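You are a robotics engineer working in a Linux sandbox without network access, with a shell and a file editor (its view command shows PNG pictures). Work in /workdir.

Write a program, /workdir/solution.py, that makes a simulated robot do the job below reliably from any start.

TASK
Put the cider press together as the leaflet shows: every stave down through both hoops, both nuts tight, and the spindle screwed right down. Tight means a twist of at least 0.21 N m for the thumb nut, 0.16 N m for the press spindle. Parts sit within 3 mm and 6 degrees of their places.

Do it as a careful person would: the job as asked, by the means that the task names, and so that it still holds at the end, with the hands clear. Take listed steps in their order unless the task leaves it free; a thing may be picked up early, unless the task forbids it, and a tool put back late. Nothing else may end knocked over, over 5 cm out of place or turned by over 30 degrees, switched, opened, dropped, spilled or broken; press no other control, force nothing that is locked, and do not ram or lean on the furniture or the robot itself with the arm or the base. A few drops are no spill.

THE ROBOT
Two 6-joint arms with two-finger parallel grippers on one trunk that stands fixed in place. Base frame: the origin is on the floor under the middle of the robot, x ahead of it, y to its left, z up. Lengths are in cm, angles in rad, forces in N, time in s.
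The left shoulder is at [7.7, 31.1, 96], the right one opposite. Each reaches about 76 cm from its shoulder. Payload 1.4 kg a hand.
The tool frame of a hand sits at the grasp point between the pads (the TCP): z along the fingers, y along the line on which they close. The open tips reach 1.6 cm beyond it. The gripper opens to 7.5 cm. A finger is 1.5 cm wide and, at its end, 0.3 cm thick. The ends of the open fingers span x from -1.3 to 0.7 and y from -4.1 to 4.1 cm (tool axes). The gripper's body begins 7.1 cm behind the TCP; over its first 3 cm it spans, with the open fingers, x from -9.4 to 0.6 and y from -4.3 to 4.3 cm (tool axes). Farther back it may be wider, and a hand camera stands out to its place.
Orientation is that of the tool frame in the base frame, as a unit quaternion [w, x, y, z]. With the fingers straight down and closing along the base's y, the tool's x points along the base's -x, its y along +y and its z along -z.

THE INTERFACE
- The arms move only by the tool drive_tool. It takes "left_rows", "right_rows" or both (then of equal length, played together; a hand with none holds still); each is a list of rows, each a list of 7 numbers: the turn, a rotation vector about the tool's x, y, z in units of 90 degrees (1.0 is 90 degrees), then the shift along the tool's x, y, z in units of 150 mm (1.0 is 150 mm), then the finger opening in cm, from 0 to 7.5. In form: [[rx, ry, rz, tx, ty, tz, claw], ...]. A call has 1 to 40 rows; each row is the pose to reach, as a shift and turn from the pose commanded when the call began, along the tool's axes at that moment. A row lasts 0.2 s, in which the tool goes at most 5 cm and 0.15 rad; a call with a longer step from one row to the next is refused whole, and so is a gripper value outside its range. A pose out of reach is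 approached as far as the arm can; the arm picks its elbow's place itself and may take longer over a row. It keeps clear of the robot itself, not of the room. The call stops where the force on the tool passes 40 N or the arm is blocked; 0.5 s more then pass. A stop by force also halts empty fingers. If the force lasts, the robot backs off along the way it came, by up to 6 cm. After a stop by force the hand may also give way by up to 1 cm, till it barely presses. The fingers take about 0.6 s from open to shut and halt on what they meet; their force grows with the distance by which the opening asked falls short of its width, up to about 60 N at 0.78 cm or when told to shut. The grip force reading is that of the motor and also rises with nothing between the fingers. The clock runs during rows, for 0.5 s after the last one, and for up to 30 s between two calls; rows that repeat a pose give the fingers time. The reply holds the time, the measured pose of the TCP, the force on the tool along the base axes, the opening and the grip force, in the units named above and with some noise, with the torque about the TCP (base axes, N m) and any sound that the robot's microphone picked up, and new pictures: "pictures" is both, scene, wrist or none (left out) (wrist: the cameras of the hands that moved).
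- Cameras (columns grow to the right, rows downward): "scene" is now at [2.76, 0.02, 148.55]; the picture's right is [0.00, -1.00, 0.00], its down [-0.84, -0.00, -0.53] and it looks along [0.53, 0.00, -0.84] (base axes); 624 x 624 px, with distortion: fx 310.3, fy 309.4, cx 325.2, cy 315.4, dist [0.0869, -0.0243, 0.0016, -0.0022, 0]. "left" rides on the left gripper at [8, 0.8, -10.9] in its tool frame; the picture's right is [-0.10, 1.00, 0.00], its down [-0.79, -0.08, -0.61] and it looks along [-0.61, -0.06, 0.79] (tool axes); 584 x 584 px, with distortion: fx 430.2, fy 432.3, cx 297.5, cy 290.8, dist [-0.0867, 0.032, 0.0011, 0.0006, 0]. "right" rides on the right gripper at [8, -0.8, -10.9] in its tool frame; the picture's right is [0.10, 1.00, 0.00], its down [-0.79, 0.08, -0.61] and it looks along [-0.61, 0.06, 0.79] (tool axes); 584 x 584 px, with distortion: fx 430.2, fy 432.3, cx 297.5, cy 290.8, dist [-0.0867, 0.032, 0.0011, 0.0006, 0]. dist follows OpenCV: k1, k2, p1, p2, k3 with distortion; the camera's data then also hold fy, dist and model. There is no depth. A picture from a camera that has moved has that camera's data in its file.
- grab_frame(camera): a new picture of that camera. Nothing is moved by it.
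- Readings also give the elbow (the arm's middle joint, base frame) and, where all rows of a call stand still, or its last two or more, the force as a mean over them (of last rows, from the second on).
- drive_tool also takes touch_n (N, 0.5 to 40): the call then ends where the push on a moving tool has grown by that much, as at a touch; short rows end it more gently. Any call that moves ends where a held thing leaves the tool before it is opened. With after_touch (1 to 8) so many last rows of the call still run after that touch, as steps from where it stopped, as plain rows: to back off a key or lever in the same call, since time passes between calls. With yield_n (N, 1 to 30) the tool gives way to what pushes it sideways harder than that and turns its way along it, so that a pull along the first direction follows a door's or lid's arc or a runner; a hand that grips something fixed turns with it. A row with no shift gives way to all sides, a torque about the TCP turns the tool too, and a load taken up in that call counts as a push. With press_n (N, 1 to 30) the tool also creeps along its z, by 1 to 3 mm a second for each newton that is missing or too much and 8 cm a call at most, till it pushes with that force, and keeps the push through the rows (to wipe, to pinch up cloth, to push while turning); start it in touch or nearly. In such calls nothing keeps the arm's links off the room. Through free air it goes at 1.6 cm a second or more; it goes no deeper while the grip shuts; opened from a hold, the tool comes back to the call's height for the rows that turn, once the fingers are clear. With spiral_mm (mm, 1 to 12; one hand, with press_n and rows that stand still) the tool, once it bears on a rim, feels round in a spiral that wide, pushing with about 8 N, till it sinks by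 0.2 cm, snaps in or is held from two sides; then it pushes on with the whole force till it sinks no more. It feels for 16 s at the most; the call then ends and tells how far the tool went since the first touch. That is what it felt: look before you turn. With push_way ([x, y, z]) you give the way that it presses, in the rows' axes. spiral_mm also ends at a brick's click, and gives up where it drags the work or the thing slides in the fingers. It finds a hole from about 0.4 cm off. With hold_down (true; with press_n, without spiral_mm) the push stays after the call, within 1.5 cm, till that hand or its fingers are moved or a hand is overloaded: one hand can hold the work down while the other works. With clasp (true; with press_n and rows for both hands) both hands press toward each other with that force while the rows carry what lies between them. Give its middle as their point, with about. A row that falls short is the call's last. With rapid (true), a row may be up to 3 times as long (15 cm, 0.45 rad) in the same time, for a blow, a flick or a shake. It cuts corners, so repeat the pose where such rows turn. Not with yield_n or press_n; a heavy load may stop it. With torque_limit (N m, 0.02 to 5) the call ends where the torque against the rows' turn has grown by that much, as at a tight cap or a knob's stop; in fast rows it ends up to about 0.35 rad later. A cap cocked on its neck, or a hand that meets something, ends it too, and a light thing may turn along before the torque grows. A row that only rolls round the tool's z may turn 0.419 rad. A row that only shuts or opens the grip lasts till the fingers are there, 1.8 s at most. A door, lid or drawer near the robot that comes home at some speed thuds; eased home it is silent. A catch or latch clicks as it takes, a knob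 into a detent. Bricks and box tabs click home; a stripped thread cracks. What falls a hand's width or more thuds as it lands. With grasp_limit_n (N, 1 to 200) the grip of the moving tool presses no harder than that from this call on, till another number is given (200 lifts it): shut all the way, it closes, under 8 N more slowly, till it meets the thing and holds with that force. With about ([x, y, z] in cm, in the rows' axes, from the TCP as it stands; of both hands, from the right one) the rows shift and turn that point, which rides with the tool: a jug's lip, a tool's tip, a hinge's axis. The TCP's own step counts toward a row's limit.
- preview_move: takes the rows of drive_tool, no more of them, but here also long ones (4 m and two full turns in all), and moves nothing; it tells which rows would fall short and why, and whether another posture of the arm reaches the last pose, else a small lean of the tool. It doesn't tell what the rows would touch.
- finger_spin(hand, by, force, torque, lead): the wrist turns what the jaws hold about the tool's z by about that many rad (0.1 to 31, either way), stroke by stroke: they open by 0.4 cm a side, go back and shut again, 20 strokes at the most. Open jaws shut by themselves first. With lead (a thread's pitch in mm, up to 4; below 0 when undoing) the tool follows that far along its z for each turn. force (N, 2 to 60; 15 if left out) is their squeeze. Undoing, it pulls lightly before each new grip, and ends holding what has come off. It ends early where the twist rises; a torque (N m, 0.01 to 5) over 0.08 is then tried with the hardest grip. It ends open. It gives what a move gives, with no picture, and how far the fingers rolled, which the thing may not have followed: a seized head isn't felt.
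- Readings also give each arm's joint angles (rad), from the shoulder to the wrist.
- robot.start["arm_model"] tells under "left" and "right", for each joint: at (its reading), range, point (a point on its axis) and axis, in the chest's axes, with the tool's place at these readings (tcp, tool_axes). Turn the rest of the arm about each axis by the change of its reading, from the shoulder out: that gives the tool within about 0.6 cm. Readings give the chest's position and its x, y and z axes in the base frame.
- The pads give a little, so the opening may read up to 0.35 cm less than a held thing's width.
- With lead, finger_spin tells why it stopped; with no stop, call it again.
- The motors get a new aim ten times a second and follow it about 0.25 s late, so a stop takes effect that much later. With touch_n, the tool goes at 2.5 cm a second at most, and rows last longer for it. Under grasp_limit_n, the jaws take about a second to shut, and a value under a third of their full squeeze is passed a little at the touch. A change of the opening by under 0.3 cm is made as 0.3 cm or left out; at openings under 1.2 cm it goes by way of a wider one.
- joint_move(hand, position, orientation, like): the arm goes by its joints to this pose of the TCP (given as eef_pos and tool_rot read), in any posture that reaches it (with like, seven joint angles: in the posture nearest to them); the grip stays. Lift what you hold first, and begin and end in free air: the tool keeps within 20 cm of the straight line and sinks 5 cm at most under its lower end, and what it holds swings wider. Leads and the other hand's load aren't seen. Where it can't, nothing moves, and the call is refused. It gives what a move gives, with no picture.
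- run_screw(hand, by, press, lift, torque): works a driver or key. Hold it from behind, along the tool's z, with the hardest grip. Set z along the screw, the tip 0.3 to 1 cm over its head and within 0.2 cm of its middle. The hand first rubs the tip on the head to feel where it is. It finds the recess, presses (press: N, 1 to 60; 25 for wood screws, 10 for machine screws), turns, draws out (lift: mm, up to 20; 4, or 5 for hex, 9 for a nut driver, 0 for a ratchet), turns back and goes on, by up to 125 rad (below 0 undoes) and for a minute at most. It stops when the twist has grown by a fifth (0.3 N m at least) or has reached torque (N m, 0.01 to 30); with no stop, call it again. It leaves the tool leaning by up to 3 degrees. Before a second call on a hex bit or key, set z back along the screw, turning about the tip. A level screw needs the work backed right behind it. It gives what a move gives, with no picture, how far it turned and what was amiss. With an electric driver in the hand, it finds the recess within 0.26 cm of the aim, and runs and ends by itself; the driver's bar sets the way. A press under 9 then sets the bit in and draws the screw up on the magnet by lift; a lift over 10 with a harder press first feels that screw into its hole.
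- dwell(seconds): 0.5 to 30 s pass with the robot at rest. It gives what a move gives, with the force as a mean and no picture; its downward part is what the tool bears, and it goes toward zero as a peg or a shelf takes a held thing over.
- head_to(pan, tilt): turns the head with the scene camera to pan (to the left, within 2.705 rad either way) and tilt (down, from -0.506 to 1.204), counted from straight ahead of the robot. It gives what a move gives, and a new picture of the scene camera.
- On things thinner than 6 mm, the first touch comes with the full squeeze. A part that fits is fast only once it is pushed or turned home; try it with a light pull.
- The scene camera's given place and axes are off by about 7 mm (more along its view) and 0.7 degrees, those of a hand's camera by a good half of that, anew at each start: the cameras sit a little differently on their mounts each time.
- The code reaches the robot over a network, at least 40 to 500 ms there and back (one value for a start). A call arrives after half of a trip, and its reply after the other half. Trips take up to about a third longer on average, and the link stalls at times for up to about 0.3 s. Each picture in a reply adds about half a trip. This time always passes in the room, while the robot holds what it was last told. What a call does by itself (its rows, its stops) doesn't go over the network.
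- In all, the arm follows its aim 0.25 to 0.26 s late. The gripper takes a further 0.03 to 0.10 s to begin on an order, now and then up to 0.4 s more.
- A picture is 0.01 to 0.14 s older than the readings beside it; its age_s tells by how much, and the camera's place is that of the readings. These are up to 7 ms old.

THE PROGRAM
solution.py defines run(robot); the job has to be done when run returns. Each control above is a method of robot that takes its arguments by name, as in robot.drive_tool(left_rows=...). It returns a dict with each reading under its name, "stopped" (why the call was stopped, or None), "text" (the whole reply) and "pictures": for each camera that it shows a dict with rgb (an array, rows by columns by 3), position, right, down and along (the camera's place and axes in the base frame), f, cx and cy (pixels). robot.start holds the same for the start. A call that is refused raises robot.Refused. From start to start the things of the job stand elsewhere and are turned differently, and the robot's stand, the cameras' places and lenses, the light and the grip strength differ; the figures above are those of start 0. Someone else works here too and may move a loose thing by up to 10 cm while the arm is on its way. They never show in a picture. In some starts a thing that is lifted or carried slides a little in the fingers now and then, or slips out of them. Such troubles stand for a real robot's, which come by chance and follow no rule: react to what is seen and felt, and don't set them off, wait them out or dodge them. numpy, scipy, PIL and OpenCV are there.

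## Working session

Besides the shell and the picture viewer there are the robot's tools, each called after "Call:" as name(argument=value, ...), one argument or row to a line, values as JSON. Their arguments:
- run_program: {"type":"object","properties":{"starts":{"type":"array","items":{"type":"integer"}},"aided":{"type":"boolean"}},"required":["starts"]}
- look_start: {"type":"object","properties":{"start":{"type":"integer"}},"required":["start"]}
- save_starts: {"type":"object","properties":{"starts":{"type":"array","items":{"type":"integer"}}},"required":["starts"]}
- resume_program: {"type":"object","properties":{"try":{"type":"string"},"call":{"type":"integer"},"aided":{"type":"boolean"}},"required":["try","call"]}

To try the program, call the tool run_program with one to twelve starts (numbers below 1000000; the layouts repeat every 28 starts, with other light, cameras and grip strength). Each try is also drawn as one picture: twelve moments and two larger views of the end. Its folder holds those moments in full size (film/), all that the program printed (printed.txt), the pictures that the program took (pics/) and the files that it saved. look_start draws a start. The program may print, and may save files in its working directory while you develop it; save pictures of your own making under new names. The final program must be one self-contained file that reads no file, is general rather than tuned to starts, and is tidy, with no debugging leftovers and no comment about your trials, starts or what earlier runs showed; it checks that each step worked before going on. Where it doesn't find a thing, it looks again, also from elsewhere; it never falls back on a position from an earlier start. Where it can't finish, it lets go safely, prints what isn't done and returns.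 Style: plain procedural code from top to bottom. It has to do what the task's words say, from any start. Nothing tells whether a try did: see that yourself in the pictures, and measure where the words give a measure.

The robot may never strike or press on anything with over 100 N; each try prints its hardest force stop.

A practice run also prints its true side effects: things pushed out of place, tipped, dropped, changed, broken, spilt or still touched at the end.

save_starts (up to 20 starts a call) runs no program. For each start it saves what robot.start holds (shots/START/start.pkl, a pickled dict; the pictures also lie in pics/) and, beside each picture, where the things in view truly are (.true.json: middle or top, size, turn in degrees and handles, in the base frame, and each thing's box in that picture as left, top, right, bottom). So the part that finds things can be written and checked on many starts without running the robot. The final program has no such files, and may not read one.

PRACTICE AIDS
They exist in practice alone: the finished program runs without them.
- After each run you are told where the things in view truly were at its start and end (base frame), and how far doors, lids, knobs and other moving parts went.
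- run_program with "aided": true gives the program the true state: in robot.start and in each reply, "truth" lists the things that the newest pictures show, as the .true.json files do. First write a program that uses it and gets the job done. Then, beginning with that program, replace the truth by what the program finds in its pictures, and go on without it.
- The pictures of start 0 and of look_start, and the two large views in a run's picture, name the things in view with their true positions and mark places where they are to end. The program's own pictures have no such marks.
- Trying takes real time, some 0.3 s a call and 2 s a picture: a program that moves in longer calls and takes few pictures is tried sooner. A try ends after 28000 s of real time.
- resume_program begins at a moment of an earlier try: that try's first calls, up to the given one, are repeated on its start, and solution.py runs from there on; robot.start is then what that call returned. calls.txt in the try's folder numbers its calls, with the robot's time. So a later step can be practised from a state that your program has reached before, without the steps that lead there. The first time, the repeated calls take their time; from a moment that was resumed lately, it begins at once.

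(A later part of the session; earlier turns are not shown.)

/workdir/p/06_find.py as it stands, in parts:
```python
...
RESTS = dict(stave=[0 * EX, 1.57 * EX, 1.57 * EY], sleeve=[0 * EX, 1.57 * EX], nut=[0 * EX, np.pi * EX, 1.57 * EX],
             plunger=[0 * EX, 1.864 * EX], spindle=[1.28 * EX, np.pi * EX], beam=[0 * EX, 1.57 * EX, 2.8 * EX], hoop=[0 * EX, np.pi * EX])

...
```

```bash
cd /workdir && cat p/07_plan.py p/08_work.py p/dev.py
```

```text
# ---------------------------------------------------------------- choosing grips

def grips(spots, tilts=np.radians(np.arange(-60, 121, 7.5))):
    """Tool poses in a thing's frame, with the widths gripped and a cost, for spots (point, headings, width, cost)."""
    found = []
    for point, headings, across, cost in spots:
        towards, tilt = grid(np.radians(headings), tilts)
        found.append((backed(pose(leaning(towards, tilt), point), 1.), np.full(len(tilt), across), cost + .25 * (tilt - .35) ** 2))
    return [np.concatenate(a) for a in zip(*found)]


def face_grips():
    """Grips on the two faces of the spindle's knob."""
    towards, roll = grid(np.radians(ALL_ROUND), [-np.pi / 2, np.pi / 2])
    T = backed(pose(leaning(towards, np.pi / 2) @ turn(UP, roll), (SHAFT + .78) * UP), 2.55)
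    return T, np.full(len(T), 1.56), np.full(len(T), .3)


ALL_ROUND = np.arange(0, 360, 15)
GRIPS = dict(
    hoop=grips([(turn(UP, np.radians(a)) @ [5.03, 0, 5.35], [a - 90, a + 90], 1.98, 0) for a in (36, 72, 108, 144, 216, 252, 288, 324)]),
    stave=grips([([0, 0, z], headings, across, cost) for z, cost in ((8.3, .02), (7.6, 0))
                 for headings, across in (([0, 180], 1.2), ([90, 270], 2.3))]),
    plunger=grips([([0, 0, z], ALL_ROUND, 2.38, cost) for z, cost in ((8.7, 0), (7.6, .02))]),
    sleeve=grips([([0, 0, z], ALL_ROUND, 1.96, cost) for z, cost in ((3.7, 0), (2.4, .03))]),
    beam=grips([([x, 0, 1.08], [0, 180], 3.2, .04 * abs(x)) for x in (0, -3, 3)]),
    nut=grips([([0, 0, 1.08], ALL_ROUND, 3., 0)]),
    spindle=[np.concatenate(a) for a in zip(grips([([0, 0, SHAFT + .5], ALL_ROUND, 2 * KNOB, 0)]), face_grips())])
TURNED_OVER = {kind: pose(turn(EX, np.pi), height * UP) for kind, height in dict(stave=9, sleeve=5.6, nut=1.6).items()}
# How far above its seat a part clears the press, and how far above it the close fit begins.
CLEAR = dict(hoop=9.4, stave=9., plunger=9., sleeve=8.8, beam=3.2, nut=1.46, spindle=2.3)
ENTRY = dict(CLEAR, stave=6.2, plunger=6.2)
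APPROACH, JAW_GAP = 6., 1.3


def alike(kind, T):
    """The poses in which a part is just as it is at T."""
    return T @ pose(turn(UP, np.radians(ALL_ROUND if kind in ROUND else [0, 180])))


def upright(T):
    return T[2, 2] > .95


def lift_for(thing):
    return 4. if thing['on'] else 2.


def pick_ease(hand, thing, start, tools, across, room):
    """How well a hand takes a thing at start with each of the tool poses; below 0 it cannot."""
    way = np.array([tools, backed(tools, APPROACH / 3), backed(tools, APPROACH), raised(tools, lift_for(thing))])
    worth = np.where(np.abs(tools[:, 2, 1]) < .3, np.minimum(ease(hand, way).min(0) - .04, .25), -1)
    good = np.flatnonzero(worth > 0)
    gap = clearance(hand, way[:3, good], across[good] + JAW_GAP, room).min(0, initial=9)
    worth[good] = np.where(gap > .17, worth[good] + .2 * np.minimum(gap, .5), -1)
    return worth


def best_plan(thing, goals, rise, start=None, drops=(0.,), hands=HANDS):
    """The best hand and grip for taking a thing from start and lowering it by rise to one of the goals, or None.

    Where the hand cannot go all the way down, it may let go at the least of the heights drops that it gets to.
    """
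    kind = thing['kind']
    start = thing['T'] if start is None else start
    grip, across, cost = GRIPS[kind]
    number = np.arange(len(goals))
    if kind in TURNED_OVER and not upright(start):
        grip, across, cost = np.concatenate([grip, TURNED_OVER[kind] @ grip]), np.tile(across, 2), np.tile(cost, 2)
        goals, number = np.concatenate([goals, goals @ TURNED_OVER[kind]]), np.tile(number, 2)
    room, best = obstacles([thing]), None
    with_thing = prism_set([(BULK[kind], start)] + standing([thing]))
    for hand in hands:
        taking = pick_ease(hand, thing, start, start @ grip, across, with_thing)
        g, k = grid(np.flatnonzero(taking > 0), np.arange(len(goals)))
        put = goals[k] @ grip[g]
        near = slack(inverse(hand, raised(put, rise))) > -.1
        g, k, put = g[near], k[near], put[near]
        room_left = ease(hand, np.array([put, raised(put, rise + 1.5)])).min(0) - .04
        worth = np.where(room_left > 0, taking[g] + np.minimum(room_left, .25) * 1.5 - cost[g], -9)
        order = np.argsort(-worth)[:min(np.sum(worth > -9), 400)]
        for some in np.array_split(order, len(order) // 25 + 1):
            if not len(some) or best and worth[some[0]] + .2 < best['worth']:
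                break
            heights = np.r_[drops, np.linspace(drops[-1], rise, 5)[1:]]
            gap = clearance(hand, raised(put[some], heights[:, None]), across[g[some]] + .7, room)
            gap = np.minimum.accumulate(gap[::-1])[::-1][:len(drops)]
            total = np.where(gap > .17, worth[some] + .25 * np.minimum(gap, .8) - .12 * np.array(drops)[:, None], -9)
            d, j = np.unravel_index(total.argmax(), total.shape)
            if total[d, j] > (best['worth'] if best else -9):
                i = some[j]
                best = dict(worth=total[d, j], hand=hand, grip=grip[g[i]], across=across[g[i]], goal=goals[k[i]],
                            number=number[k[i]], drop=drops[d])
    return best


def lookouts(hand, point, distances):
    """Tool poses from which a hand's camera sees a point, just below the fingertips."""
    towards, tilt, far = grid(heading(point - SHOULDER[hand]) + np.linspace(-1.6, 1.6, 13), np.arange(.1, 1.25, .22), distances)
    R = leaning(towards, tilt)
    return pose(R, point - far[:, None] * (R @ [-.31, 0, .95]) - R @ MOUNT[hand][:3, 3])


def shown(hand, T, points, bodies):
    """The share of some points that a hand's camera sees past bodies, with the tool at T."""
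    C = T @ MOUNT[hand]
    xy = flat(C, points)
    depth = cast(stage(C, bodies + hand_bodies(hand, T)), xy)[0]
    return np.mean((depth > (points - C[:3, 3]) @ C[:3, 2] - .5) & (np.abs(xy) < .6).all(1))


def watch(hand, points, way):
    """Brings a hand to where its camera sees points from another side than the other hand, which will take the poses way."""
    centre, worker = points.mean(0), OTHER[hand]
    poses = np.concatenate([tool(hand)[None], lookouts(hand, centre, [21, 26, 32])])
    sight = centre - (poses @ MOUNT[hand])[:, :3, 3]
    theirs = unit(centre - (way[0] @ MOUNT[worker])[:3, 3])
    worth = np.minimum(norm(np.cross(unit(sight), theirs)), .9) - .015 * norm(sight) - .8 * np.abs(unit(sight)[:, 2] + .55)
    worth[0] += .2
    good = np.flatnonzero(ease(hand, poses) > .06)
    good = good[clearance(hand, poses[good], width(hand), obstacles(), partner=as_partner(worker, way)) > 2]
    good = good[np.argsort(-worth[good])[:25]]
    bodies = hand_bodies(worker, way[0])
    seen = np.array([shown(hand, poses[i], points, bodies) for i in good])
    for i in good[seen > .3][np.argsort(-(worth[good] + seen)[seen > .3])[:3]]:
        if i == 0 or travel(hand, poses[i], ask=False):
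            return True
    return False


# ---------------------------------------------------------------- taking and fitting parts

def press():
    return with_riders(of_kind('pan')[0])


def relook(cams, thing, company=()):
    """Looks at a standing thing again, allowing for ever more that it may have moved. Tells whether it is there."""
    base = thing
    while base['on']:
        base = base['on']
    group = [thing] + [other for other in with_riders(base) + list(company) if other is not thing]
    for shift, angle, least in ((.08, .005, .36), (.8, .1, .36)):
        before = COV.copy()
        doubt(base, spread(shift, angle, 0, 0))
        if see(cams, group, least):
            return True
        COV[:] = before
    return False


def set_load(hand, mass):
    at = AT[hand][LOAD]
    COV[at], COV[:, at] = 0, 0
    STATE[at], COV[at, at] = mass, (mass / 2) ** 2


def take(thing, plan):
    """Grips a thing and lifts it. Tells whether it is in the hand."""
    hand, grip = plan['hand'], plan['grip']
    planned = thing['T']
    if not travel(hand, backed(planned @ grip, APPROACH), plan['across'] + JAW_GAP, then=[planned @ grip]):
        return False
    if not relook([snap(hand)], thing):
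        thing['lost'] = True
        return False
    moved = twist_to(planned, thing['T'])
    if norm(moved[:3]) > .6 or norm(moved[3:]) > .1:
        return False
    goal = thing['T'] @ grip
    stopped = play({hand: commands_for(hand, straight(aimed(hand), backed(goal, 2.5)) + straight(backed(goal, 2.5), goal, .7) + [goal])})
    trace('at grip', thing['kind'], twist_to(goal, tool(hand)), NOW['reply'][hand + '_wrist_force'])
    if not stopped:
        set_jaws(hand, 0.)
    trace('width', width(hand), plan['across'], NOW['reply'][hand + '_grip_force'])
    if stopped or abs(width(hand) + .1 - plan['across']) > .45:
        set_jaws(hand, plan['across'] + JAW_GAP)
        glide(hand, backed(aimed(hand), APPROACH))
        return False
    lift, off = lift_for(thing), twist_to(np.eye(4), inv(tool(hand)) @ goal) * [1, 0, 1, 0, 1, 0]
    settle_thing(thing, twisted(np.eye(4), off) @ inv(grip), spread(.12, .025))
    thing.update(hand=hand, seat=None)
    set_load(hand, MASS[thing['kind']])
    glide(hand, raised(aimed(hand), lift), 1.)
    return holds(hand, plan)


def holds(hand, plan):
    """Tells whether the hand still has its load; one that is gone counts as lost."""
    if width(hand) > plan['across'] - .6:
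        return True
    thing = held(hand)
    settle_thing(thing, where(thing), spread(1., .1))
    thing.update(hand=None, lost=True)
    set_load(hand, 0.)
    return False


def let_go(hand, T, cov, on=None):
    """Opens the hand, believing its load to come to rest at T, and draws back."""
    thing, opening = held(hand), width(hand) + .8
    set_jaws(hand, opening)
    settle_thing(thing, T, cov, on)
    thing['hand'] = None
    set_load(hand, 0.)
    withdraw(hand)


def withdraw(hand):
    """Takes the open fingers away from what is between them."""
    start, room = aimed(hand), obstacles()
    ways = np.array([backed(start, 4.5), raised(backed(start, 2.5), 2.5), raised(start, 4.5), backed(start, 3.)])
    steps = np.array([twisted(start, np.outer([.2, .4, .7, 1], twist_to(start, T))) for T in ways])
    gap = clearance(hand, steps, width(hand), room, partner=as_partner(OTHER[hand]))
    worth = np.minimum(gap.min(1), .25) * 4 + .2 * np.minimum(gap[:, -1], 1.5) - 9 * (ease(hand, ways) < .02)
    glide(hand, ways[worth.argmax()], 1.)


def seat_pose(seat):
    return seat['on']['T'] @ seat['T']


def misfit(thing, seat):
    """How far a part is from its seat: sideways (at its fitting points), in height, and in tilt."""
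    D = inv(seat_pose(seat)) @ where(thing)
    points = np.array([[-ROD, 0, 0], [ROD, 0, 0]]) if thing['kind'] in ('hoop', 'beam') else np.zeros((1, 3))
    D = D @ TURNED_OVER[thing['kind']] if D[2, 2] < 0 and thing['kind'] in TURNED_OVER else D
    there = carried(D, points)
    return norm(there[:, None, :2] - points[:, :2]).min(1).max(), there[:, 2].max(), np.arccos(min(D[2, 2], 1))


def see_held(hand, cams):
    """Measures where a hand's load is against the press. Tells whether both were seen."""
    thing, pan = held(hand), of_kind('pan')[0]
    for slip, angle, shift in ((.08, .015, .03), (.6, .15, .5)):
        before = COV.copy()
        doubt(thing, np.diag([slip, .03, slip, angle / 3, angle, angle / 3]) ** 2)
        doubt(pan, spread(shift, shift / 10, 0, 0))
        if see(cams, [thing] + press(), .33):
            return True
        COV[:] = before
    return False


def fit_in(thing, plan, seat):
    """Lowers a held part to its seat, checking by sight that it goes in. Tells whether it is there, still held."""
    hand, kind = plan['hand'], thing['kind']
    way_round = inv(seat_pose(seat)) @ plan['goal']

    def above(height):
        return raised(seat_pose(seat) @ way_round, height) @ inv(thing['T'])

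    way = above(np.array([ENTRY[kind] + 1, CLEAR[kind] + 1.5, ENTRY[kind] / 2, plan['drop']]))
    if not travel(hand, way[1], then=way) or not holds(hand, plan):
        return False
    mouths = [[-ROD, 0, 0], [ROD, 0, 0]] if kind in ('hoop', 'beam') else [[0, 0, 0]]
    marks = carried(raised(seat_pose(seat), ENTRY[kind] + 5.6 * (kind == 'hoop')), mouths)
    eyes = [hand] + [OTHER[hand]] * watch(OTHER[hand], (marks[:, None] + np.r_[np.eye(3), -np.eye(3)]).reshape(-1, 3), way)
    if not see_held(hand, [snap(eye) for eye in eyes]):
        return False
    for _ in range(5):
        glide(hand, above(ENTRY[kind] + .7), 1.)
        if not holds(hand, plan) or not see_held(hand, [snap(eye) for eye in eyes]):
            return False
        trace('over', kind, misfit(thing, seat))
        glide(hand, above(ENTRY[kind] + .35), .2)
        trace('near', kind, misfit(thing, seat))
        stopped = glide(hand, above(ENTRY[kind] - 1.), .15)
        trace('felt', kind, misfit(thing, seat), NOW['reply'][hand + '_wrist_force'])
        COV[AT[hand][WANDER], AT[hand][WANDER]] += np.repeat([.2, .006], 3) ** 2
        seen = see_held(hand, [snap(eye) for eye in eyes])
        trace('in', kind, misfit(thing, seat), seen)
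        if seen and not stopped and misfit(thing, seat)[1] < ENTRY[kind] - .55:
            stopped = glide(hand, above(plan['drop'] + .1), .5)
            trace('down', kind, misfit(thing, seat), NOW['reply'][hand + '_wrist_force'])
            return not stopped and holds(hand, plan)
        glide(hand, raised(aimed(hand), 1.7), .5)
        fade(hand, 0.)
    return False


import pickle, time, os, sys
np.set_printoptions(precision=2, suppress=True, linewidth=200, formatter={'float': lambda x: '%.2f' % x})
DEV = dict(n=0, t0=time.time(), truth={}, pics=[], save=True, out=open('out.txt', 'a'))
NAMES = {'press pan': 'pan', 'hoop frame': 'hoop', 'stave': 'stave', 'wooden plunger': 'plunger', 'crossbeam': 'beam', 'spacer sleeve': 'sleeve', 'thumb nut': 'nut', 'press spindle': 'spindle'}
MIDDLE = dict(pan=[0, -1.4, 9], hoop=[0, 0, 3.1], stave=[0, 0, 4.5], plunger=[0, 0, 5.25], beam=[0, 0, 1.15], sleeve=[0, 0, 2.8], nut=[0, 0, .8], spindle=[0, 0, 4.05])
def fmt(a):
    if isinstance(a, (float, np.floating)): return '%.2f' % a
    if isinstance(a, (tuple, list)): return '(' + ' '.join(fmt(x) for x in a) + ')'
    return str(a)
def trace(*a):
    print('[%d %.0f]' % (DEV['n'], NOW['reply']['time_s']), *map(fmt, a), file=DEV['out'], flush=True)
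def trace_play(commands, reply, stopped, options):
    if stopped: trace('STOP', list(commands), stopped[:150], [reply[h + '_wrist_force'] for h in commands])
def trace_match(cams, edges, w, shift): DEV['match'] = cams, edges, w, shift
def overlay(cam, edge, w, shift):
    im = cv2.resize(cam['rgb'][..., ::-1].astype(np.uint8), None, fx=2, fy=2, interpolation=cv2.INTER_CUBIC)
    for p, wi in zip((edge['uv'] + edge['n'] * shift[:, None] + .5) * 2 - .5, w):
        cv2.circle(im, (int(p[0] * 16), int(p[1] * 16)), 18, (255, 80, 0) if wi > .25 else (0, 255, 255), -1, cv2.LINE_AA, 4)
    return im if cam['name'] == 'scene' else im[::-1, ::-1]
def trace_see(cams, group, points, worth, u):
    DEV['fits'] = DEV.get('fits', 0) + 1
    trace('  see%d' % DEV['fits'], '+'.join(c['name'][0] for c in cams), ' '.join('%s:%d/%.2f' % (t['kind'][:3], n, w) for t, n, w in zip(group, points, worth) if n or t is group[0]), '|u|=%.1f' % norm(u))
    if DEV['save'] and points.sum():
        _, edges, w, shift = DEV['match']; cut = np.cumsum([len(e['uv']) for e in edges])[:-1]
        os.makedirs('o', exist_ok=True)
        cv2.imwrite('o/%03d.jpg' % DEV['fits'], np.hstack([overlay(*a) for a in zip(cams, edges, np.split(w, cut), np.split(shift, cut))]), [cv2.IMWRITE_JPEG_QUALITY, 80])
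def truth_of(thing):
    c = carried(where(thing), [MIDDLE.get(thing['kind'], [0, 0, 0])])[0]
    cand = [t for t in DEV.get('last_truth', []) if NAMES.get(t['name']) == thing['kind']]
    if cand:
        t = min(cand, key=lambda t: norm(np.array(t['centre']) - c)); return np.array(t['centre']) - c, t.get('tilt')
def trace_belief(group):
    t = truth_of(group[0])
    if t and group[0]['kind'] != 'pan':
        p = truth_of(of_kind('pan')[0]); trace('    truth-belief', group[0]['kind'], t[0], 'tilt', t[1], 'pan', p and p[0])
class Spy:
    def __init__(self, robot): self.robot, self.start, self.Refused = robot, robot.start, robot.Refused; DEV['last_truth'] = robot.start.get('truth', [])
    def __getattr__(self, name):
        def call(**k):
            DEV['n'] += 1; r = getattr(self.robot, name)(**k)
            if r.get('truth'): DEV['last_truth'] = r['truth']
            extra = {a: b for a, b in r.items() if 'sound' in a or 'heard' in a or 'micro' in a}
            if extra: trace('SOUND', extra)
            for a in r:
                if a not in DEV.setdefault('keys', set(self.start)): DEV['keys'].add(a); trace('newkey', a, str(r[a])[:80])
            return r
        return call
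def snapshot(tag):
    pickle.dump(dict(n=DEV['n'], NOW={k: v for k, v in NOW.items() if k != 'robot'}, STATE=STATE, COV=COV, THINGS=THINGS, MOUNT=MOUNT), open('snap_%s.pkl' % tag, 'wb'))
    trace('SNAPSHOT', tag, 'call', DEV['n'], 'real %.0f cpu %.0f' % (time.time() - DEV['t0'], time.process_time()))
def restore(robot, path):
    d = pickle.load(open(path, 'rb')); NOW.update(d['NOW'], robot=robot); STATE[:] = d['STATE']; COV[:] = d['COV']; THINGS[:] = d['THINGS']; MOUNT.update(d['MOUNT']); DEV['n'] = d['n']
def trace_arms():
    for h in HANDS:
        x = STATE[AT[h]]; d = np.degrees
        trace(h, 'base', x[:3], d(x[3:6]), 'zeros', d(x[ZEROS]), 'give', d(x[GIVE]), 'tool', x[TOOL][:3], d(x[TOOL][3:]), 'mount', MOUNT[h][:3, 3])
def trace_spot(kind, T, like, edges): DEV.setdefault('spots', []).append((kind, T, like, edges)); trace('    spot', kind, T[:3, 3], '%.0f' % np.degrees(heading(T[:3, 0])), like, edges)
```

```bash
cd /workdir && cat p/x1.py p/x2.py p/x3.py t6.py off.py fake.py mk.sh
```

```text
def run(robot):
    robot = Spy(robot); begin(robot)
    def P(x, y, yaw, z=74): return pose(turn(UP, np.radians(yaw)), [x, y, z])
    B = pickle.load(open('/workdir/ba_state.pkl', 'rb'))[0]
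    for k, T in B:
        if k == 'stave':
            t = new_thing(k, T, 0 * np.eye(6)); settle_thing(t, T, spread(.06, .01, .02), of_kind('rack')[0])
        else: new_thing(k, T, spread(.3, .02, 0, 0) if k != 'spindle' else spread(.3, .1, .1))
    for h in HANDS:
        start, cams = MOUNT[h], []
        for kind, far in dict(left=(('rack', 34), ('pan', 34), ('beam', 28)), right=(('hoop', 32), ('plunger', 30), ('pan', 34)))[h]:
            t = of_kind(kind)[0]; p = t['T'][:3, 3] + 3 * UP
            poses = lookouts(h, p, [far]); poses = poses[ease(h, poses) > .1]
            poses = poses[clearance(h, poses, 7.5, obstacles()) > 2.9]
            T = poses[RANDOM.integers(len(poses))]
            trace('travel', travel(h, T, 7.5))
            cam = snap(h); cams.append(cam); fit_mount(cams, start)
            see([cam], with_riders(t)); see([cam], others_than(with_riders(t)))
    trace_arms(); snapshot('cal')
    pan, hoop, beam = (of_kind(k)[0] for k in ('pan', 'hoop', 'beam'))
    def S(on, x, y, z, a=0.): return dict(on=on, T=pose(turn(UP, a), [x, y, z]))
    jobs = [(hoop, S(pan, 0, 0, FLOOR))]
    jobs += [(of_kind('stave')[i], S(hoop, SLOT * np.cos(a), SLOT * np.sin(a), 0, a + np.pi / 2)) for i, a in ((0, 0), (1, np.pi / 5), (2, 2 * np.pi / 5))]
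    jobs += [(of_kind('plunger')[0], S(hoop, 0, 0, 0))]
    jobs += [(t, S(pan, x, 0, 9.2)) for t, x in zip(of_kind('sleeve'), (-ROD, ROD))] + [(beam, S(pan, 0, 0, 14.8))]
    for n, (t, seat) in enumerate(jobs):
        k = t['kind']
        for attempt in range(2):
            plan = best_plan(t, alike(k, seat_pose(seat)), CLEAR[k], drops=(0, .6, 1.2, 1.8) if k == 'stave' else (0.,))
            trace('PLAN', k, plan and (plan['hand'], plan['worth'], plan['across'], plan['drop'], np.degrees(np.arccos(-plan['grip'][2, 2]))))
            if plan and take(t, plan): break
        else: continue
        ok = fit_in(t, plan, seat); trace('FIT', k, ok)
        if not ok: break
        let_go(plan['hand'], plan['goal'] if 0 else seat_pose(seat) @ inv(seat_pose(seat)) @ pose(plan['goal'][:3, :3], seat_pose(seat)[:3, 3]), spread(.08, .01, .1), seat['on'])
        trace('after', relook([snap(h) for h in HANDS], t), misfit(t, seat)); snapshot(str(n))
    trace_arms()
def sweeps(hand, centre, tilt, across, room, heights):
    a = heading(centre - SHOULDER[hand]) + np.radians(np.arange(-180, 181, 5))
    T = raised(backed(pose(leaning(a, tilt), centre), 1.), np.array(heights)[:, None])
    good = ease(hand, T).min(0) > .06
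    good[good] = clearance(hand, T[:, good], across + 1., room).min(0, initial=9) > .15
    good[1:] &= np.abs(np.diff(angles_for(hand, T[0]), axis=0)).max(1) < .3
    edges = np.flatnonzero(np.diff(np.r_[0, good, 0])).reshape(-1, 2)
    if not len(edges): return 0., 0.
    i, j = edges[np.diff(edges).argmax()]
    return a[j - 1], a[i]

def run(robot):
    robot = Spy(robot); restore(robot, '/workdir/runs/009_start22/snap_7.pkl')
    pan, beam = of_kind('pan')[0], of_kind('beam')[0]
    t = of_kind('nut')[1]
    for n in of_kind('nut'): trace('nut', n['T'][:3, 3])
    seat = dict(on=pan, T=pose(p=[ROD, 0, 16.54]))
    c = seat_pose(seat)[:3, 3] + 1.08 * UP
    for hand in HANDS:
        for x in (-ROD, ROD):
            cc = (pan['T'] @ [x, 0, 16.54 + 1.08, 1])[:3]
            trace(hand, cc, [int(np.degrees(np.subtract(*sweeps(hand, cc, np.radians(tl), 3., obstacles([t]), [0, 1.5])))) for tl in range(0, 61, 5)])
    plan = best_plan(t, alike('nut', seat_pose(seat)), CLEAR['nut'])
    hand = plan['hand']; tilt = np.arccos(-plan['grip'][2, 2])
    trace('PLAN', hand, plan['worth'], np.degrees(tilt))
    assert take(t, plan)
    a0, a1 = sweeps(hand, c, tilt, 3., obstacles([t]), [0, 1.5, 3])
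    trace('range', np.degrees(a0), np.degrees(a1))
    def above(h, a):
        G = t['T'] if t['hand'] else inv(plan['grip'])
        want = leaning(a, tilt) @ G[:3, :3]
        R = turn(UP, heading(want[..., 0]))
        return raised(pose(R, seat_pose(seat)[:3, 3]), h) @ inv(G)
    way = np.array([above(3, a0), above(1.5, a0), above(1.5, (a0 + a1) / 2), above(1.5, a1)])
    trace('travel', travel(hand, way[0], then=way))
    marks = seat_pose(seat)[None, :3, 3] + 1.46 * UP
    eyes = [hand] + [OTHER[hand]] * watch(OTHER[hand], (marks[:, None] + np.r_[np.eye(3), -np.eye(3)]).reshape(-1, 3), way)
    def state(tag):
        r = NOW['reply']; trace(tag, misfit(t, seat), 'F', r[hand + '_wrist_force'], 'M', r[hand + '_ft_torque'], 'w', width(hand), r['stopped'])
    def look(tag):
        ok = see_held(hand, [snap(e) for e in eyes]); state(tag + str(ok))
    look('hover')
    glide(hand, above(2.1, a0), 1.); look('over')
    glide(hand, above(1.75, a0), .2); state('near')
    snapshot('near')
    glide(hand, above(1.0, a0), .15, free=False); state('felt')
    COV[AT[hand][WANDER], AT[hand][WANDER]] += np.repeat([.1, .004], 3) ** 2
    look('felt')
    snapshot('felt')
    aa = np.linspace(a0, a1, 5)
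    for p, q in zip(aa, aa[1:]):
        play({hand: commands_for(hand, [above(1.0, a) for a in np.linspace(p, q, 8)[1:]])}, free=False, torque_limit=.3); state('turn')
    COV[AT[hand][WANDER], AT[hand][WANDER]] += np.repeat([.1, .004], 3) ** 2
    look('turned')
    snapshot('turned')
    print(NOW['reply']['text'])
def run(robot):
    robot = Spy(robot); begin(robot)
    log = []
    def keep(name, reply):
        log.append(dict(name=name, picture=reply['pictures'][name], truth=reply.get('truth'), reply={k: v for k, v in NOW['reply'].items() if k not in ('pictures', 'truth', 'text')}))
    keep('scene', robot.start)
    for h in HANDS: trace('park', travel(h, park_poses(h)[0], 7.5, ask=False))
    for pan in (.7, -.7, 0.):
        r = robot.head_to(pan=pan, tilt=.95); keep('scene', r)
    for h in HANDS:
        for a in (-.6, -.1, .4, .95):
            a *= SIDE[h]
            T = pose(leaning(a, .4), SHOULDER[h] + turn(UP, a)[:, 0] * 30 + UP * 10)
            trace('go', travel(h, T, 7.5, ask=False))
            keep(h, robot.grab_frame(camera=h))
    pickle.dump(log, open('log.pkl', 'wb'))
from off import *
def make_things():
    for kind in ('leaflet', 'pan', 'rack'): t = new_thing(kind)
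    for x, y in zip(*grid(np.arange(-2, 3) * 4.6, [-2.6, 2.6])): new_thing('stave', pose(p=[x, y, .6]), t)
    for kind in ('hoop', 'beam', 'plunger', 'block', 'spindle', 'sleeve', 'sleeve', 'nut', 'nut'): new_thing(kind)
def errors(truth):
    s = ''; pan = of_kind('pan')[0]['T']; Tp = [T for kk, T, _ in truth if kk == 'pan'][0]
    for t in THINGS:
        if t['lost']: s += ' LOST ' + t['kind']; continue
        tr = [T for kk, T, _ in truth if kk == t['kind'] and kk not in ('spindle', 'nut')]
        if tr:
            T = min(tr, key=lambda T: norm(T[:3, 3] - t['T'][:3, 3])); d = twist_to(T, t['T'])
            yaw = 0 if t['kind'] in ROUND else wrapped(d[5], 2 * np.pi if t['kind'] == 'pan' else np.pi)
            if norm(d[:3]) > 3.5 or abs(yaw) > .1: s += ' BAD %s %s' % (t['kind'], d)
    return s + ' pan%s' % (pan[:3, 3] - Tp[:3, 3])
for k in map(int, sys.argv[1:]):
    L = load(k); make_things(); t0 = time.time(); DEV['out'] = open(f'f/det{k}.txt', 'w')
    for i in (1, 2, 3): map_table(view(L[i]))
    e0 = L[2 if k == 11 else 3]; scene = view(e0); truth = true_things(L)
    review(scene, False); s = 'scene:' + errors(truth)
    for h, order in (('left', (5, 4, 6, 7)), ('right', (9, 8, 10, 11))):
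        cams = []
        for i in order:
            cam = view(L[i]); cams.append(cam); fit_mount(cams, MOUNT0[h]); review(cam, False)
    take_readings(e0['reply']); map_table(scene)
    print(k, '%.0fs' % (time.time() - t0), s, '| hands:', errors(truth), 'unchecked', [t['kind'] for t in THINGS if not t['checked'] and t['kind'] != 'stave'], [l.split()[3] for l in open(f'f/det{k}.txt') if 'refuted' in l], 'front %.1f' % (norm(NOW['table'][0][:2, 3] @ NOW['table'][0][:2, :1]) - NOW['table'][1][0]), NOW['table'][1] * 2, flush=True)
    pickle.dump((THINGS, NOW['table'], NOW['walls']), open(f'd/things{k}.pkl', 'wb'))
    cam = scene; im = cam['rgb'][..., ::-1].astype(np.uint8).copy(); im = cv2.resize(im, None, fx=1.5, fy=1.5); B = bodies_of(others_than([])); e = outline(cam, camera_pose(cam), B, len(B), 2.5)
    for p in (e['uv'] + .5) * 1.5 - .5: im[int(p[1] + .5), int(p[0] + .5)] = 255, 0, 0
    T, half = NOW['table']; cv2.polylines(im, [(to_pixel(cam, flat(camera_pose(cam), carried(T, np.array([[-1, -1, 0], [1, -1, 0], [1, 1, 0], [-1, 1, 0]]) * np.r_[half, 0]))) * 1.5).astype(np.int32)], True, (0, 255, 255))
    cv2.imwrite(f'v/det{k}.png', im[280:640, 120:860])
# offline harness: from off import * ; load(k) -> list of cams with readings
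import os, sys, glob
os.chdir('/workdir/f')
exec(''.join(open(f).read() for f in sorted(glob.glob('/workdir/p/0*.py'))) + open('/workdir/p/dev.py').read())
os.chdir('/workdir')
DEV['save'] = False
class Rob: pass
def load(k):
    L = pickle.load(open(f'/workdir/d/{k}.pkl', 'rb')); r = Rob(); r.start = L[0]['reply']; begin(r); DEV['log'] = L
    for h in HANDS: MOUNT[h] = MOUNT0[h]
    return L
MOUNT0 = dict(MOUNT)
def view(e):
    take_readings(e['reply']); cam = camera(e['name'], e['picture']); cam['T'] = camera_pose(cam); DEV['last_truth'] = e['truth']; return cam
def unbend(cam, uv):
    K = np.array([[cam['f'][0], 0, cam['c'][0]], [0, cam['f'][1], cam['c'][1]], [0, 0, 1]])
    return cv2.undistortPoints(np.asarray(uv, float).reshape(-1, 1, 2), K, np.array(cam['dist'], float))[:, 0]
def ground(cam, uv, z=74.):
    d = np.c_[unbend(cam, uv), np.ones(len(uv))] @ cam['T'][:3, :3].T
    return cam['T'][:3, 3] + d * (z - cam['T'][2, 3]) / d[:, 2:]
def true_things(L):
    out = {}
    for e in L:
        for t in e['truth']:
            kind = NAMES.get(t['name'], 'block' if t['name'] == 'spindle holder' else t['name'])
            out[kind, round(t['centre'][0]), round(t['centre'][1])] = kind, t
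    res = []
    for kind, t in out.values():
        R = turn(UP, np.radians(t['yaw'])); res.append((kind, pose(R, np.array(t['centre']) - R @ dict(MIDDLE, block=[0, 0, 1.65]).get(kind, [0, 0, 0])), t))
    st = [T for k, T, _ in res if k == 'stave']
    if len(st) == 10: res.append(('rack', pose(st[0][:3, :3], np.r_[np.mean([T[:2, 3] for T in st], 0), 74]), None))
    return res
# kinematic stand-in for the robot: no pictures, perfect tracking
class Refused(Exception): pass
class Fake:
    Refused = Refused
    def __init__(self, k):
        self.start = pickle.load(open(f'/workdir/shots/{k}/start.pkl', 'rb')); self.r = dict(self.start); self.t = 0
        self.T = {h: pose(Rotation.from_quat(np.roll(self.start[h + '_tool_rot'], -1)).as_matrix(), self.start[h + '_eef_pos']) for h in HANDS}
        self.across = {}
    def drive_tool(self, **k):
        r = dict(self.r); r['stopped'] = None
        for h in HANDS:
            rows = np.array(k.get(h + '_rows', []))
            if not len(rows): continue
            assert len(rows) <= 40
            D = np.concatenate([np.eye(4)[None], pose(rot(rows[:, :3] * np.pi / 2), rows[:, 3:6] * 15)])
            assert norm(np.diff(D[:, :3, 3], axis=0)).max() <= 5 and norm(rotvec(D[1:, :3, :3] @ np.swapaxes(D[:-1, :3, :3], 1, 2))).max() <= .15
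            T = self.T[h] @ D; s = slack(inverse(h, T[1:])).min()
            if s < -.02: trace('FAKE out of reach', h, s)
            self.T[h] = T[-1]; r[h + '_eef_pos'] = T[-1, :3, 3]; r[h + '_tool_rot'] = np.roll(Rotation.from_matrix(T[-1, :3, :3]).as_quat(), 1)
            r[h + '_gripper_width'] = rows[-1, 6] if rows[-1, 6] > 0 else DEV.get('across', 0) - .1; n = len(rows)
        self.t += .2 * n + .7; r['time_s'] = self.t; self.r = r; return r
    def grab_frame(self, camera): self.t += .3; return self.start
    def head_to(self, **k): return dict(self.r, pictures=self.start['pictures'])
def see(cams, group, least=.3):
    for t in group: t['worth'] = .6
    return True
def fit_mount(*a): pass
def snap(name): DEV['snaps'] = DEV.get('snaps', 0) + 1; return dict(name=name)
_take = take
def take(thing, plan): DEV['across'] = plan['across']; return _take(thing, plan)
#!/bin/bash
# mk.sh files... : practice build
cd /workdir; cat p/0*.py p/dev.py "$@" > solution.py; python -c "import ast;ast.parse(open('solution.py').read())"; python -m pyflakes solution.py 2>/dev/null | head
```

```bash
cd /workdir && sed -i 's/spindle=\[1.28 \* EX, np.pi \* EX\]/spindle=[1.57 * EX, 1.28 * EX, np.pi * EX]/' p/06_find.py && grep -n "spindle=\[1" p/06_find.py && cat t7.py && (OMP_NUM_THREADS=1 python t6.py 0 1 2 3 4 5 6 7 8 9 10 11 12 13 > f/a.txt 2>&1 & OMP_NUM_THREADS=1 python t6.py 14 15 16 17 18 19 20 21 22 23 24 25 26 27 > f/b.txt 2>&1; wait; cat f/a.txt f/b.txt)
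```

```text
13:             plunger=[0 * EX, 1.864 * EX], spindle=[1.57 * EX, 1.28 * EX, np.pi * EX], beam=[0 * EX, 1.57 * EX, 2.8 * EX], hoop=[0 * EX, np.pi * EX])
from off import *
tiles = []
for k in (10, 15, 16, 22, 20, 8):
    L = load(k)
    for i in (5, 4):
        cam = view(L[i]); TH = pickle.load(open(f'd/things{k}.pkl', 'rb'))[0]; THINGS[:] = TH
        for t in THINGS: COV[t['at'], t['at']] = np.repeat([.15, .01], 3) ** 2 * [1, 1, 0, 0, 0, 1]
        sp = of_kind('spindle')[0]; COV[sp['at'], sp['at']] = np.repeat([.5, .1], 3) ** 2
        fit_mount([cam], MOUNT0['left']); see([cam], others_than([]), .2, 20); cam['T'] = camera_pose(cam)
        e = outline(cam, cam['T'], bodies_of([sp]), 1, 3); c = to_pixel(cam, flat(cam['T'], carried(sp['T'], [[0, 0, 4]])))[0].astype(int)
        print(k, i, sp['worth'], sp['T'][:3, 3], sp['T'][2, 2], np.degrees(np.arccos(sp['T'][2, 2])))
        im = np.pad(cam['rgb'][..., ::-1].astype(np.uint8), ((99, 99), (99, 99), (0, 0)))[c[1] + 49:c[1] + 149, c[0] + 49:c[0] + 149]
        if im.shape[:2] != (100, 100): im = np.zeros((100, 100, 3), np.uint8)
        im = cv2.resize(im, None, fx=4, fy=4, interpolation=cv2.INTER_CUBIC)
        for p in (e['uv'] - c + 50.5) * 4: cv2.circle(im, (int(p[0]), int(p[1])), 1, (0, 255, 255), -1)
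        tiles.append(im[::-1, ::-1])
cv2.imwrite('v/a.png', np.vstack([np.hstack(tiles[i:i + 4]) for i in range(0, 12, 4)]))
0 17s scene: pan[-1.98 0.84 -0.04] | hands:  pan[-1.82 0.75 -0.04] unchecked [] [] front 38.0 [79.00 125.00]
1 16s scene: pan[-0.84 -0.08 -0.06] | hands:  pan[-0.82 -0.20 -0.06] unchecked [] [] front 38.8 [78.70 126.20]
2 17s scene: pan[-2.32 1.03 -0.04] | hands:  pan[-1.84 0.63 -0.04] unchecked [] ['plunger'] front 38.0 [79.00 126.00]
3 17s scene: pan[-0.44 0.93 -0.03] | hands:  pan[-0.47 0.71 -0.03] unchecked [] [] front 30.0 [78.00 125.00]
4 17s scene: pan[-2.10 0.21 -0.02] | hands:  pan[-1.38 0.32 -0.02] unchecked ['sleeve'] [] front 38.3 [78.34 125.35]
5 18s scene: pan[-1.66 0.67 -0.03] | hands:  pan[-1.63 0.74 -0.03] unchecked [] ['plunger'] front 28.0 [80.00 125.00]
6 17s scene: pan[-0.85 0.40 -0.02] | hands:  pan[-0.85 0.21 -0.02] unchecked [] ['plunger'] front 38.2 [79.52 126.09]
7 23s scene: LOST hoop pan[-0.66 0.95 -0.00] | hands:  pan[-0.60 0.81 -0.00] unchecked [] ['spindle', 'nut'] front 39.0 [78.00 126.00]
8 17s scene: pan[-1.67 0.51 -0.04] | hands:  pan[-1.35 0.34 -0.04] unchecked [] [] front 39.0 [78.00 126.00]
9 21s scene: LOST hoop pan[-1.09 0.57 -0.02] | hands:  pan[-1.10 0.20 -0.02] unchecked [] ['hoop'] front 39.0 [78.00 126.00]
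10 19s scene: pan[-1.04 -1.63 0.02] | hands:  pan[-0.77 -1.01 0.02] unchecked [] ['leaflet'] front 39.0 [81.00 127.00]
11 21s scene: LOST plunger LOST sleeve LOST sleeve LOST nut pan[-0.69 -0.92 -0.01] | hands:  LOST plunger LOST sleeve LOST sleeve LOST nut pan[-0.91 -0.51 -0.01] unchecked ['plunger', 'sleeve', 'sleeve', 'nut', 'nut'] [] front 34.6 [84.15 98.99]
12 18s scene: pan[-0.06 0.19 -0.01] | hands:  pan[-0.41 0.34 -0.10] unchecked [] ['pan'] front 34.6 [78.08 125.52]
13 15s scene: pan[-0.55 -0.34 -0.01] | hands:  pan[-0.62 -0.59 -0.01] unchecked [] [] front 29.1 [78.60 125.14]
14 18s scene: pan[-0.53 0.97 -0.03] | hands:  pan[-0.50 0.75 -0.03] unchecked [] [] front 38.9 [79.31 126.47]
15 17s scene: pan[-0.66 0.04 -0.02] | hands:  pan[-0.78 0.14 -0.02] unchecked [] [] front 39.0 [79.00 126.00]
16 18s scene: pan[-0.32 -0.24 -0.01] | hands:  pan[-0.61 -0.18 -0.01] unchecked [] [] front 34.2 [78.49 126.41]
17 18s scene: pan[-1.28 -0.38 0.00] | hands:  pan[-1.36 -0.51 0.00] unchecked [] [] front 38.0 [79.00 126.00]
18 16s scene: pan[-1.40 0.79 -0.03] | hands:  pan[-1.03 0.99 -0.03] unchecked [] [] front 38.0 [79.00 126.00]
19 17s scene: pan[-0.97 1.25 -0.04] | hands:  pan[-0.83 0.89 -0.04] unchecked ['sleeve'] [] front 24.0 [79.00 126.00]
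20 17s scene: pan[-0.58 -0.12 -0.02] | hands:  pan[-0.74 -0.29 -0.02] unchecked ['hoop'] [] front 34.0 [78.00 125.00]
21 18s scene: pan[-1.21 0.00 -0.03] | hands:  BAD rack [-7.12 -8.10 0.02 0.00 -0.00 -1.58] BAD stave [-1.29 -0.33 0.03 0.01 0.00 -1.58] BAD stave [-1.27 -0.90 0.03 0.00 0.00 -1.58] BAD stave [-0.64 -0.19 0.03 0.00 0.00 -1.58] BAD stave [-0.65 -0.84 0.03 0.00 -0.00 -1.58] BAD stave [-5.23 -0.63 0.02 0.00 0.00 -1.58] BAD stave [-5.21 -1.29 0.02 -0.00 -0.00 -1.58] BAD stave [-9.79 -1.08 0.01 -0.00 0.00 -1.58] BAD stave [-9.81 -1.75 0.02 -0.00 -0.00 -1.58] BAD stave [-14.34 -1.54 0.01 -0.00 0.01 -1.58] BAD stave [-14.38 -2.21 0.01 -0.00 -0.00 -1.58] pan[-0.78 -0.33 -0.03] unchecked [] ['rack'] front 39.0 [79.00 125.00]
22 19s scene: LOST spindle pan[-1.50 -0.17 -0.05] | hands:  pan[-1.44 -0.09 -0.05] unchecked ['nut'] ['spindle'] front 24.0 [79.00 126.00]
23 24s scene: LOST spindle pan[-1.16 -0.07 -0.02] | hands:  pan[-1.25 -0.06 -0.02] unchecked ['sleeve'] ['rack', 'spindle'] front 23.4 [78.25 125.33]
24 18s scene: pan[-1.11 0.01 -0.04] | hands:  pan[-0.60 0.07 -0.04] unchecked [] [] front 34.5 [79.25 126.20]
25 17s scene: pan[-0.41 0.07 -0.02] | hands:  pan[-0.26 -0.12 -0.02] unchecked [] [] front 40.0 [79.00 125.00]
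26 15s scene: pan[-1.90 -0.12 -0.03] | hands:  pan[-1.78 -0.14 -0.03] unchecked [] [] front 33.0 [78.00 125.00]
27 16s scene: pan[-0.73 0.02 -0.00] | hands:  pan[-0.70 0.15 -0.00] unchecked [] [] front 34.0 [79.00 125.00]
```

```bash
cd /workdir && OMP_NUM_THREADS=1 python t7.py; grep -v "^\[0 [0-9]*\]     spot" f/det21.txt | cut -c1-260 | head -40
```

```text
10 5 0.44556974979626635 [58.75 1.47 76.37] -0.004531916237310768 90.25966056233946
10 4 0.4665432217649745 [58.75 1.41 76.32] 0.00463139989684653 89.73463938400937
15 5 0.463798496085471 [62.79 10.56 76.34] -0.0067364193343653666 90.38597131611462
15 4 0.41181607918522845 [62.78 10.58 76.31] -0.01699158869477725 90.97359317160965
16 5 0.5399450972486254 [72.10 1.35 76.28] 0.005869413364514417 89.66370545508487
16 4 0.49276834194523494 [72.12 1.30 76.27] 0.004375541699282348 89.74929912758333
22 5 0.14096813186868873 [50.64 25.66 76.28] -0.010798135592540862 90.61869961982818
22 4 0.0 [50.73 25.57 76.34] 0.003474365948565876 89.80093309416515
20 5 0.45690102138739797 [71.28 4.16 76.30] -0.006430702068614612 90.36845462737519
20 4 0.5177137522013399 [71.24 4.12 76.34] -0.005261661060989855 90.30147236308156
8 5 0.3850366057907774 [63.92 19.78 76.31] 0.0052159696782645495 89.70114559623438
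8 4 0.3225943989347727 [63.86 19.92 76.23] 0.02486153120926769 88.57539240645411
[0 7]   see141 s lea:132/0.57 |u|=1.1
[0 7]   see142 s pan:247/0.47 lea:130/0.57 |u|=0.3
[0 7]   see143 s rac:83/0.62 sta:23/0.31 sta:23/0.36 sta:22/0.38 sta:23/0.40 sta:22/0.42 sta:23/0.44 sta:26/0.35 sta:27/0.45 sta:27/0.34 sta:28/0.34 lea:130/0.56 pan:242/0.49 |u|=0.9
[0 7]   see144 s hoo:580/0.26 lea:130/0.56 pan:246/0.49 rac:82/0.63 sta:23/0.32 sta:23/0.37 sta:22/0.38 sta:23/0.40 sta:22/0.43 sta:23/0.44 sta:26/0.35 sta:27/0.45 sta:27/0.34 sta:27/0.34 |u|=0.5
[0 7]     truth-belief hoop [1.56 -0.77 0.03] tilt 0 pan [1.16 -0.03 0.03]
[0 7]   see145 s bea:79/0.39 lea:130/0.56 pan:247/0.49 rac:82/0.64 sta:23/0.32 sta:23/0.38 sta:22/0.38 sta:23/0.39 sta:22/0.43 sta:23/0.44 sta:26/0.35 sta:27/0.45 sta:27/0.35 sta:27/0.35 hoo:579/0.26 |u|=0.4
[0 7]     truth-belief beam [1.95 0.67 -0.04] tilt 0 pan [1.17 -0.02 0.03]
[0 7]   see146 s plu:54/0.55 lea:129/0.56 pan:247/0.49 rac:82/0.64 sta:23/0.32 sta:22/0.40 sta:22/0.37 sta:23/0.39 sta:22/0.43 sta:23/0.44 sta:26/0.35 sta:27/0.45 sta:27/0.35 sta:27/0.35 hoo:580/0.27 bea:79/0.40 |u|=0.4
[0 7]     truth-belief plunger [0.89 -0.07 -0.06] tilt 0 pan [1.19 -0.02 0.03]
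[0 7]   see147 s blo:34/0.46 lea:125/0.57 pan:247/0.49 rac:82/0.64 sta:23/0.32 sta:22/0.40 sta:22/0.38 sta:23/0.40 sta:22/0.43 sta:23/0.44 sta:26/0.35 sta:27/0.45 sta:27/0.35 sta:27/0.35 hoo:581/0.26 bea:79/0.39 plu:54/0.54 |u|=0.3
[0 7]   see148 s spi:32/0.46 lea:122/0.58 pan:246/0.49 rac:82/0.64 sta:23/0.32 sta:22/0.40 sta:22/0.38 sta:23/0.40 sta:22/0.43 sta:23/0.44 sta:26/0.35 sta:27/0.45 sta:27/0.35 sta:27/0.35 hoo:581/0.27 bea:79/0.39 plu:54/0.55 blo:29/0.57 |u|=0.3
[0 7]   see149 s sle:25/0.47 lea:121/0.58 pan:246/0.49 rac:82/0.65 sta:23/0.32 sta:22/0.41 sta:22/0.38 sta:23/0.40 sta:22/0.43 sta:23/0.44 sta:26/0.36 sta:27/0.45 sta:27/0.35 sta:27/0.35 hoo:580/0.26 bea:79/0.39 plu:54/0.55 blo:29/0.58 spi:32/0.46 |u|=0.3
[0 7]     truth-belief sleeve [0.88 -0.30 -0.01] tilt 0 pan [1.23 0.00 0.03]
[0 7]   see150 s sle:19/0.38 lea:121/0.58 pan:246/0.49 rac:82/0.65 sta:23/0.32 sta:22/0.41 sta:22/0.38 sta:23/0.40 sta:22/0.43 sta:23/0.44 sta:26/0.36 sta:27/0.45 sta:27/0.36 sta:27/0.34 hoo:580/0.26 bea:79/0.39 plu:54/0.55 blo:29/0.58 spi:32/0.46 sle:25/0.47 
[0 7]     truth-belief sleeve [0.92 0.06 -0.00] tilt 0 pan [1.22 0.01 0.03]
[0 7]   see151 s nut:30/0.43 lea:121/0.58 pan:246/0.49 rac:82/0.64 sta:23/0.32 sta:22/0.41 sta:22/0.38 sta:23/0.40 sta:22/0.43 sta:23/0.44 sta:26/0.35 sta:27/0.45 sta:27/0.35 sta:27/0.35 hoo:580/0.26 bea:79/0.39 plu:54/0.55 blo:29/0.58 spi:32/0.46 sle:25/0.47 
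[0 7]   see152 s nut:29/0.46 lea:121/0.58 pan:246/0.49 rac:81/0.65 sta:23/0.33 sta:22/0.41 sta:22/0.38 sta:23/0.40 sta:22/0.43 sta:23/0.44 sta:25/0.37 sta:27/0.45 sta:27/0.35 sta:27/0.35 hoo:581/0.26 bea:79/0.39 plu:54/0.55 blo:29/0.58 spi:32/0.46 sle:25/0.47 
[0 19]   see153 l lea:153/0.52 pan:394/0.44 rac:45/0.34 sta:60/0.43 sta:68/0.40 sta:62/0.43 sta:67/0.43 sta:62/0.42 sta:58/0.46 sta:65/0.34 sta:48/0.46 sta:54/0.41 sta:23/0.57 bea:133/0.54 blo:54/0.51 spi:48/0.38 |u|=4.0
[0 16]   see154 l lea:172/0.52 pan:399/0.43 rac:41/0.43 sta:60/0.43 sta:67/0.38 sta:67/0.40 sta:54/0.44 sta:55/0.49 sta:6/0.54 sta:17/0.51 hoo:341/0.27 bea:63/0.50 plu:69/0.57 blo:63/0.55 spi:61/0.46 sle:26/0.51 sle:27/0.62 nut:21/0.48 nut:20/0.43 |u|=3.3
[0 21]   see155 l lea:0/0.00 rac:21/0.47 sta:10/0.65 sta:66/0.47 bea:147/0.59 |u|=1.4
[0 24]   see156 l lea:0/0.00 |u|=0.0
[0 30]   see157 r lea:127/0.48 pan:453/0.47 rac:34/0.13 sta:4/0.05 hoo:824/0.33 bea:90/0.50 plu:100/0.57 blo:44/0.52 spi:42/0.47 sle:42/0.74 sle:37/0.62 nut:63/0.58 |u|=3.5
[0 30] refuted rack 0.13 34
[0 30]   see158 r rac:43/0.68 sta:2/0.16 lea:127/0.47 pan:449/0.49 hoo:822/0.34 bea:90/0.49 plu:100/0.61 blo:44/0.54 spi:42/0.47 sle:43/0.75 sle:37/0.64 nut:64/0.57 |u|=2.1
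[0 28]   see159 r lea:76/0.53 pan:452/0.50 rac:158/0.21 sta:33/0.07 sta:42/0.21 sta:37/0.17 sta:50/0.16 sta:41/0.03 sta:52/0.05 sta:47/0.02 sta:58/0.05 sta:54/0.08 sta:64/0.12 bea:77/0.55 plu:25/0.63 blo:49/0.55 spi:42/0.47 sle:32/0.65 nut:2/0.38 |u|=2.4
[0 32]   see160 r lea:88/0.58 pan:60/0.52 hoo:731/0.33 plu:129/0.61 sle:33/0.69 nut:54/0.61 nut:34/0.65 |u|=2.5
[0 35]   see161 r lea:0/0.00 |u|=0.0
```

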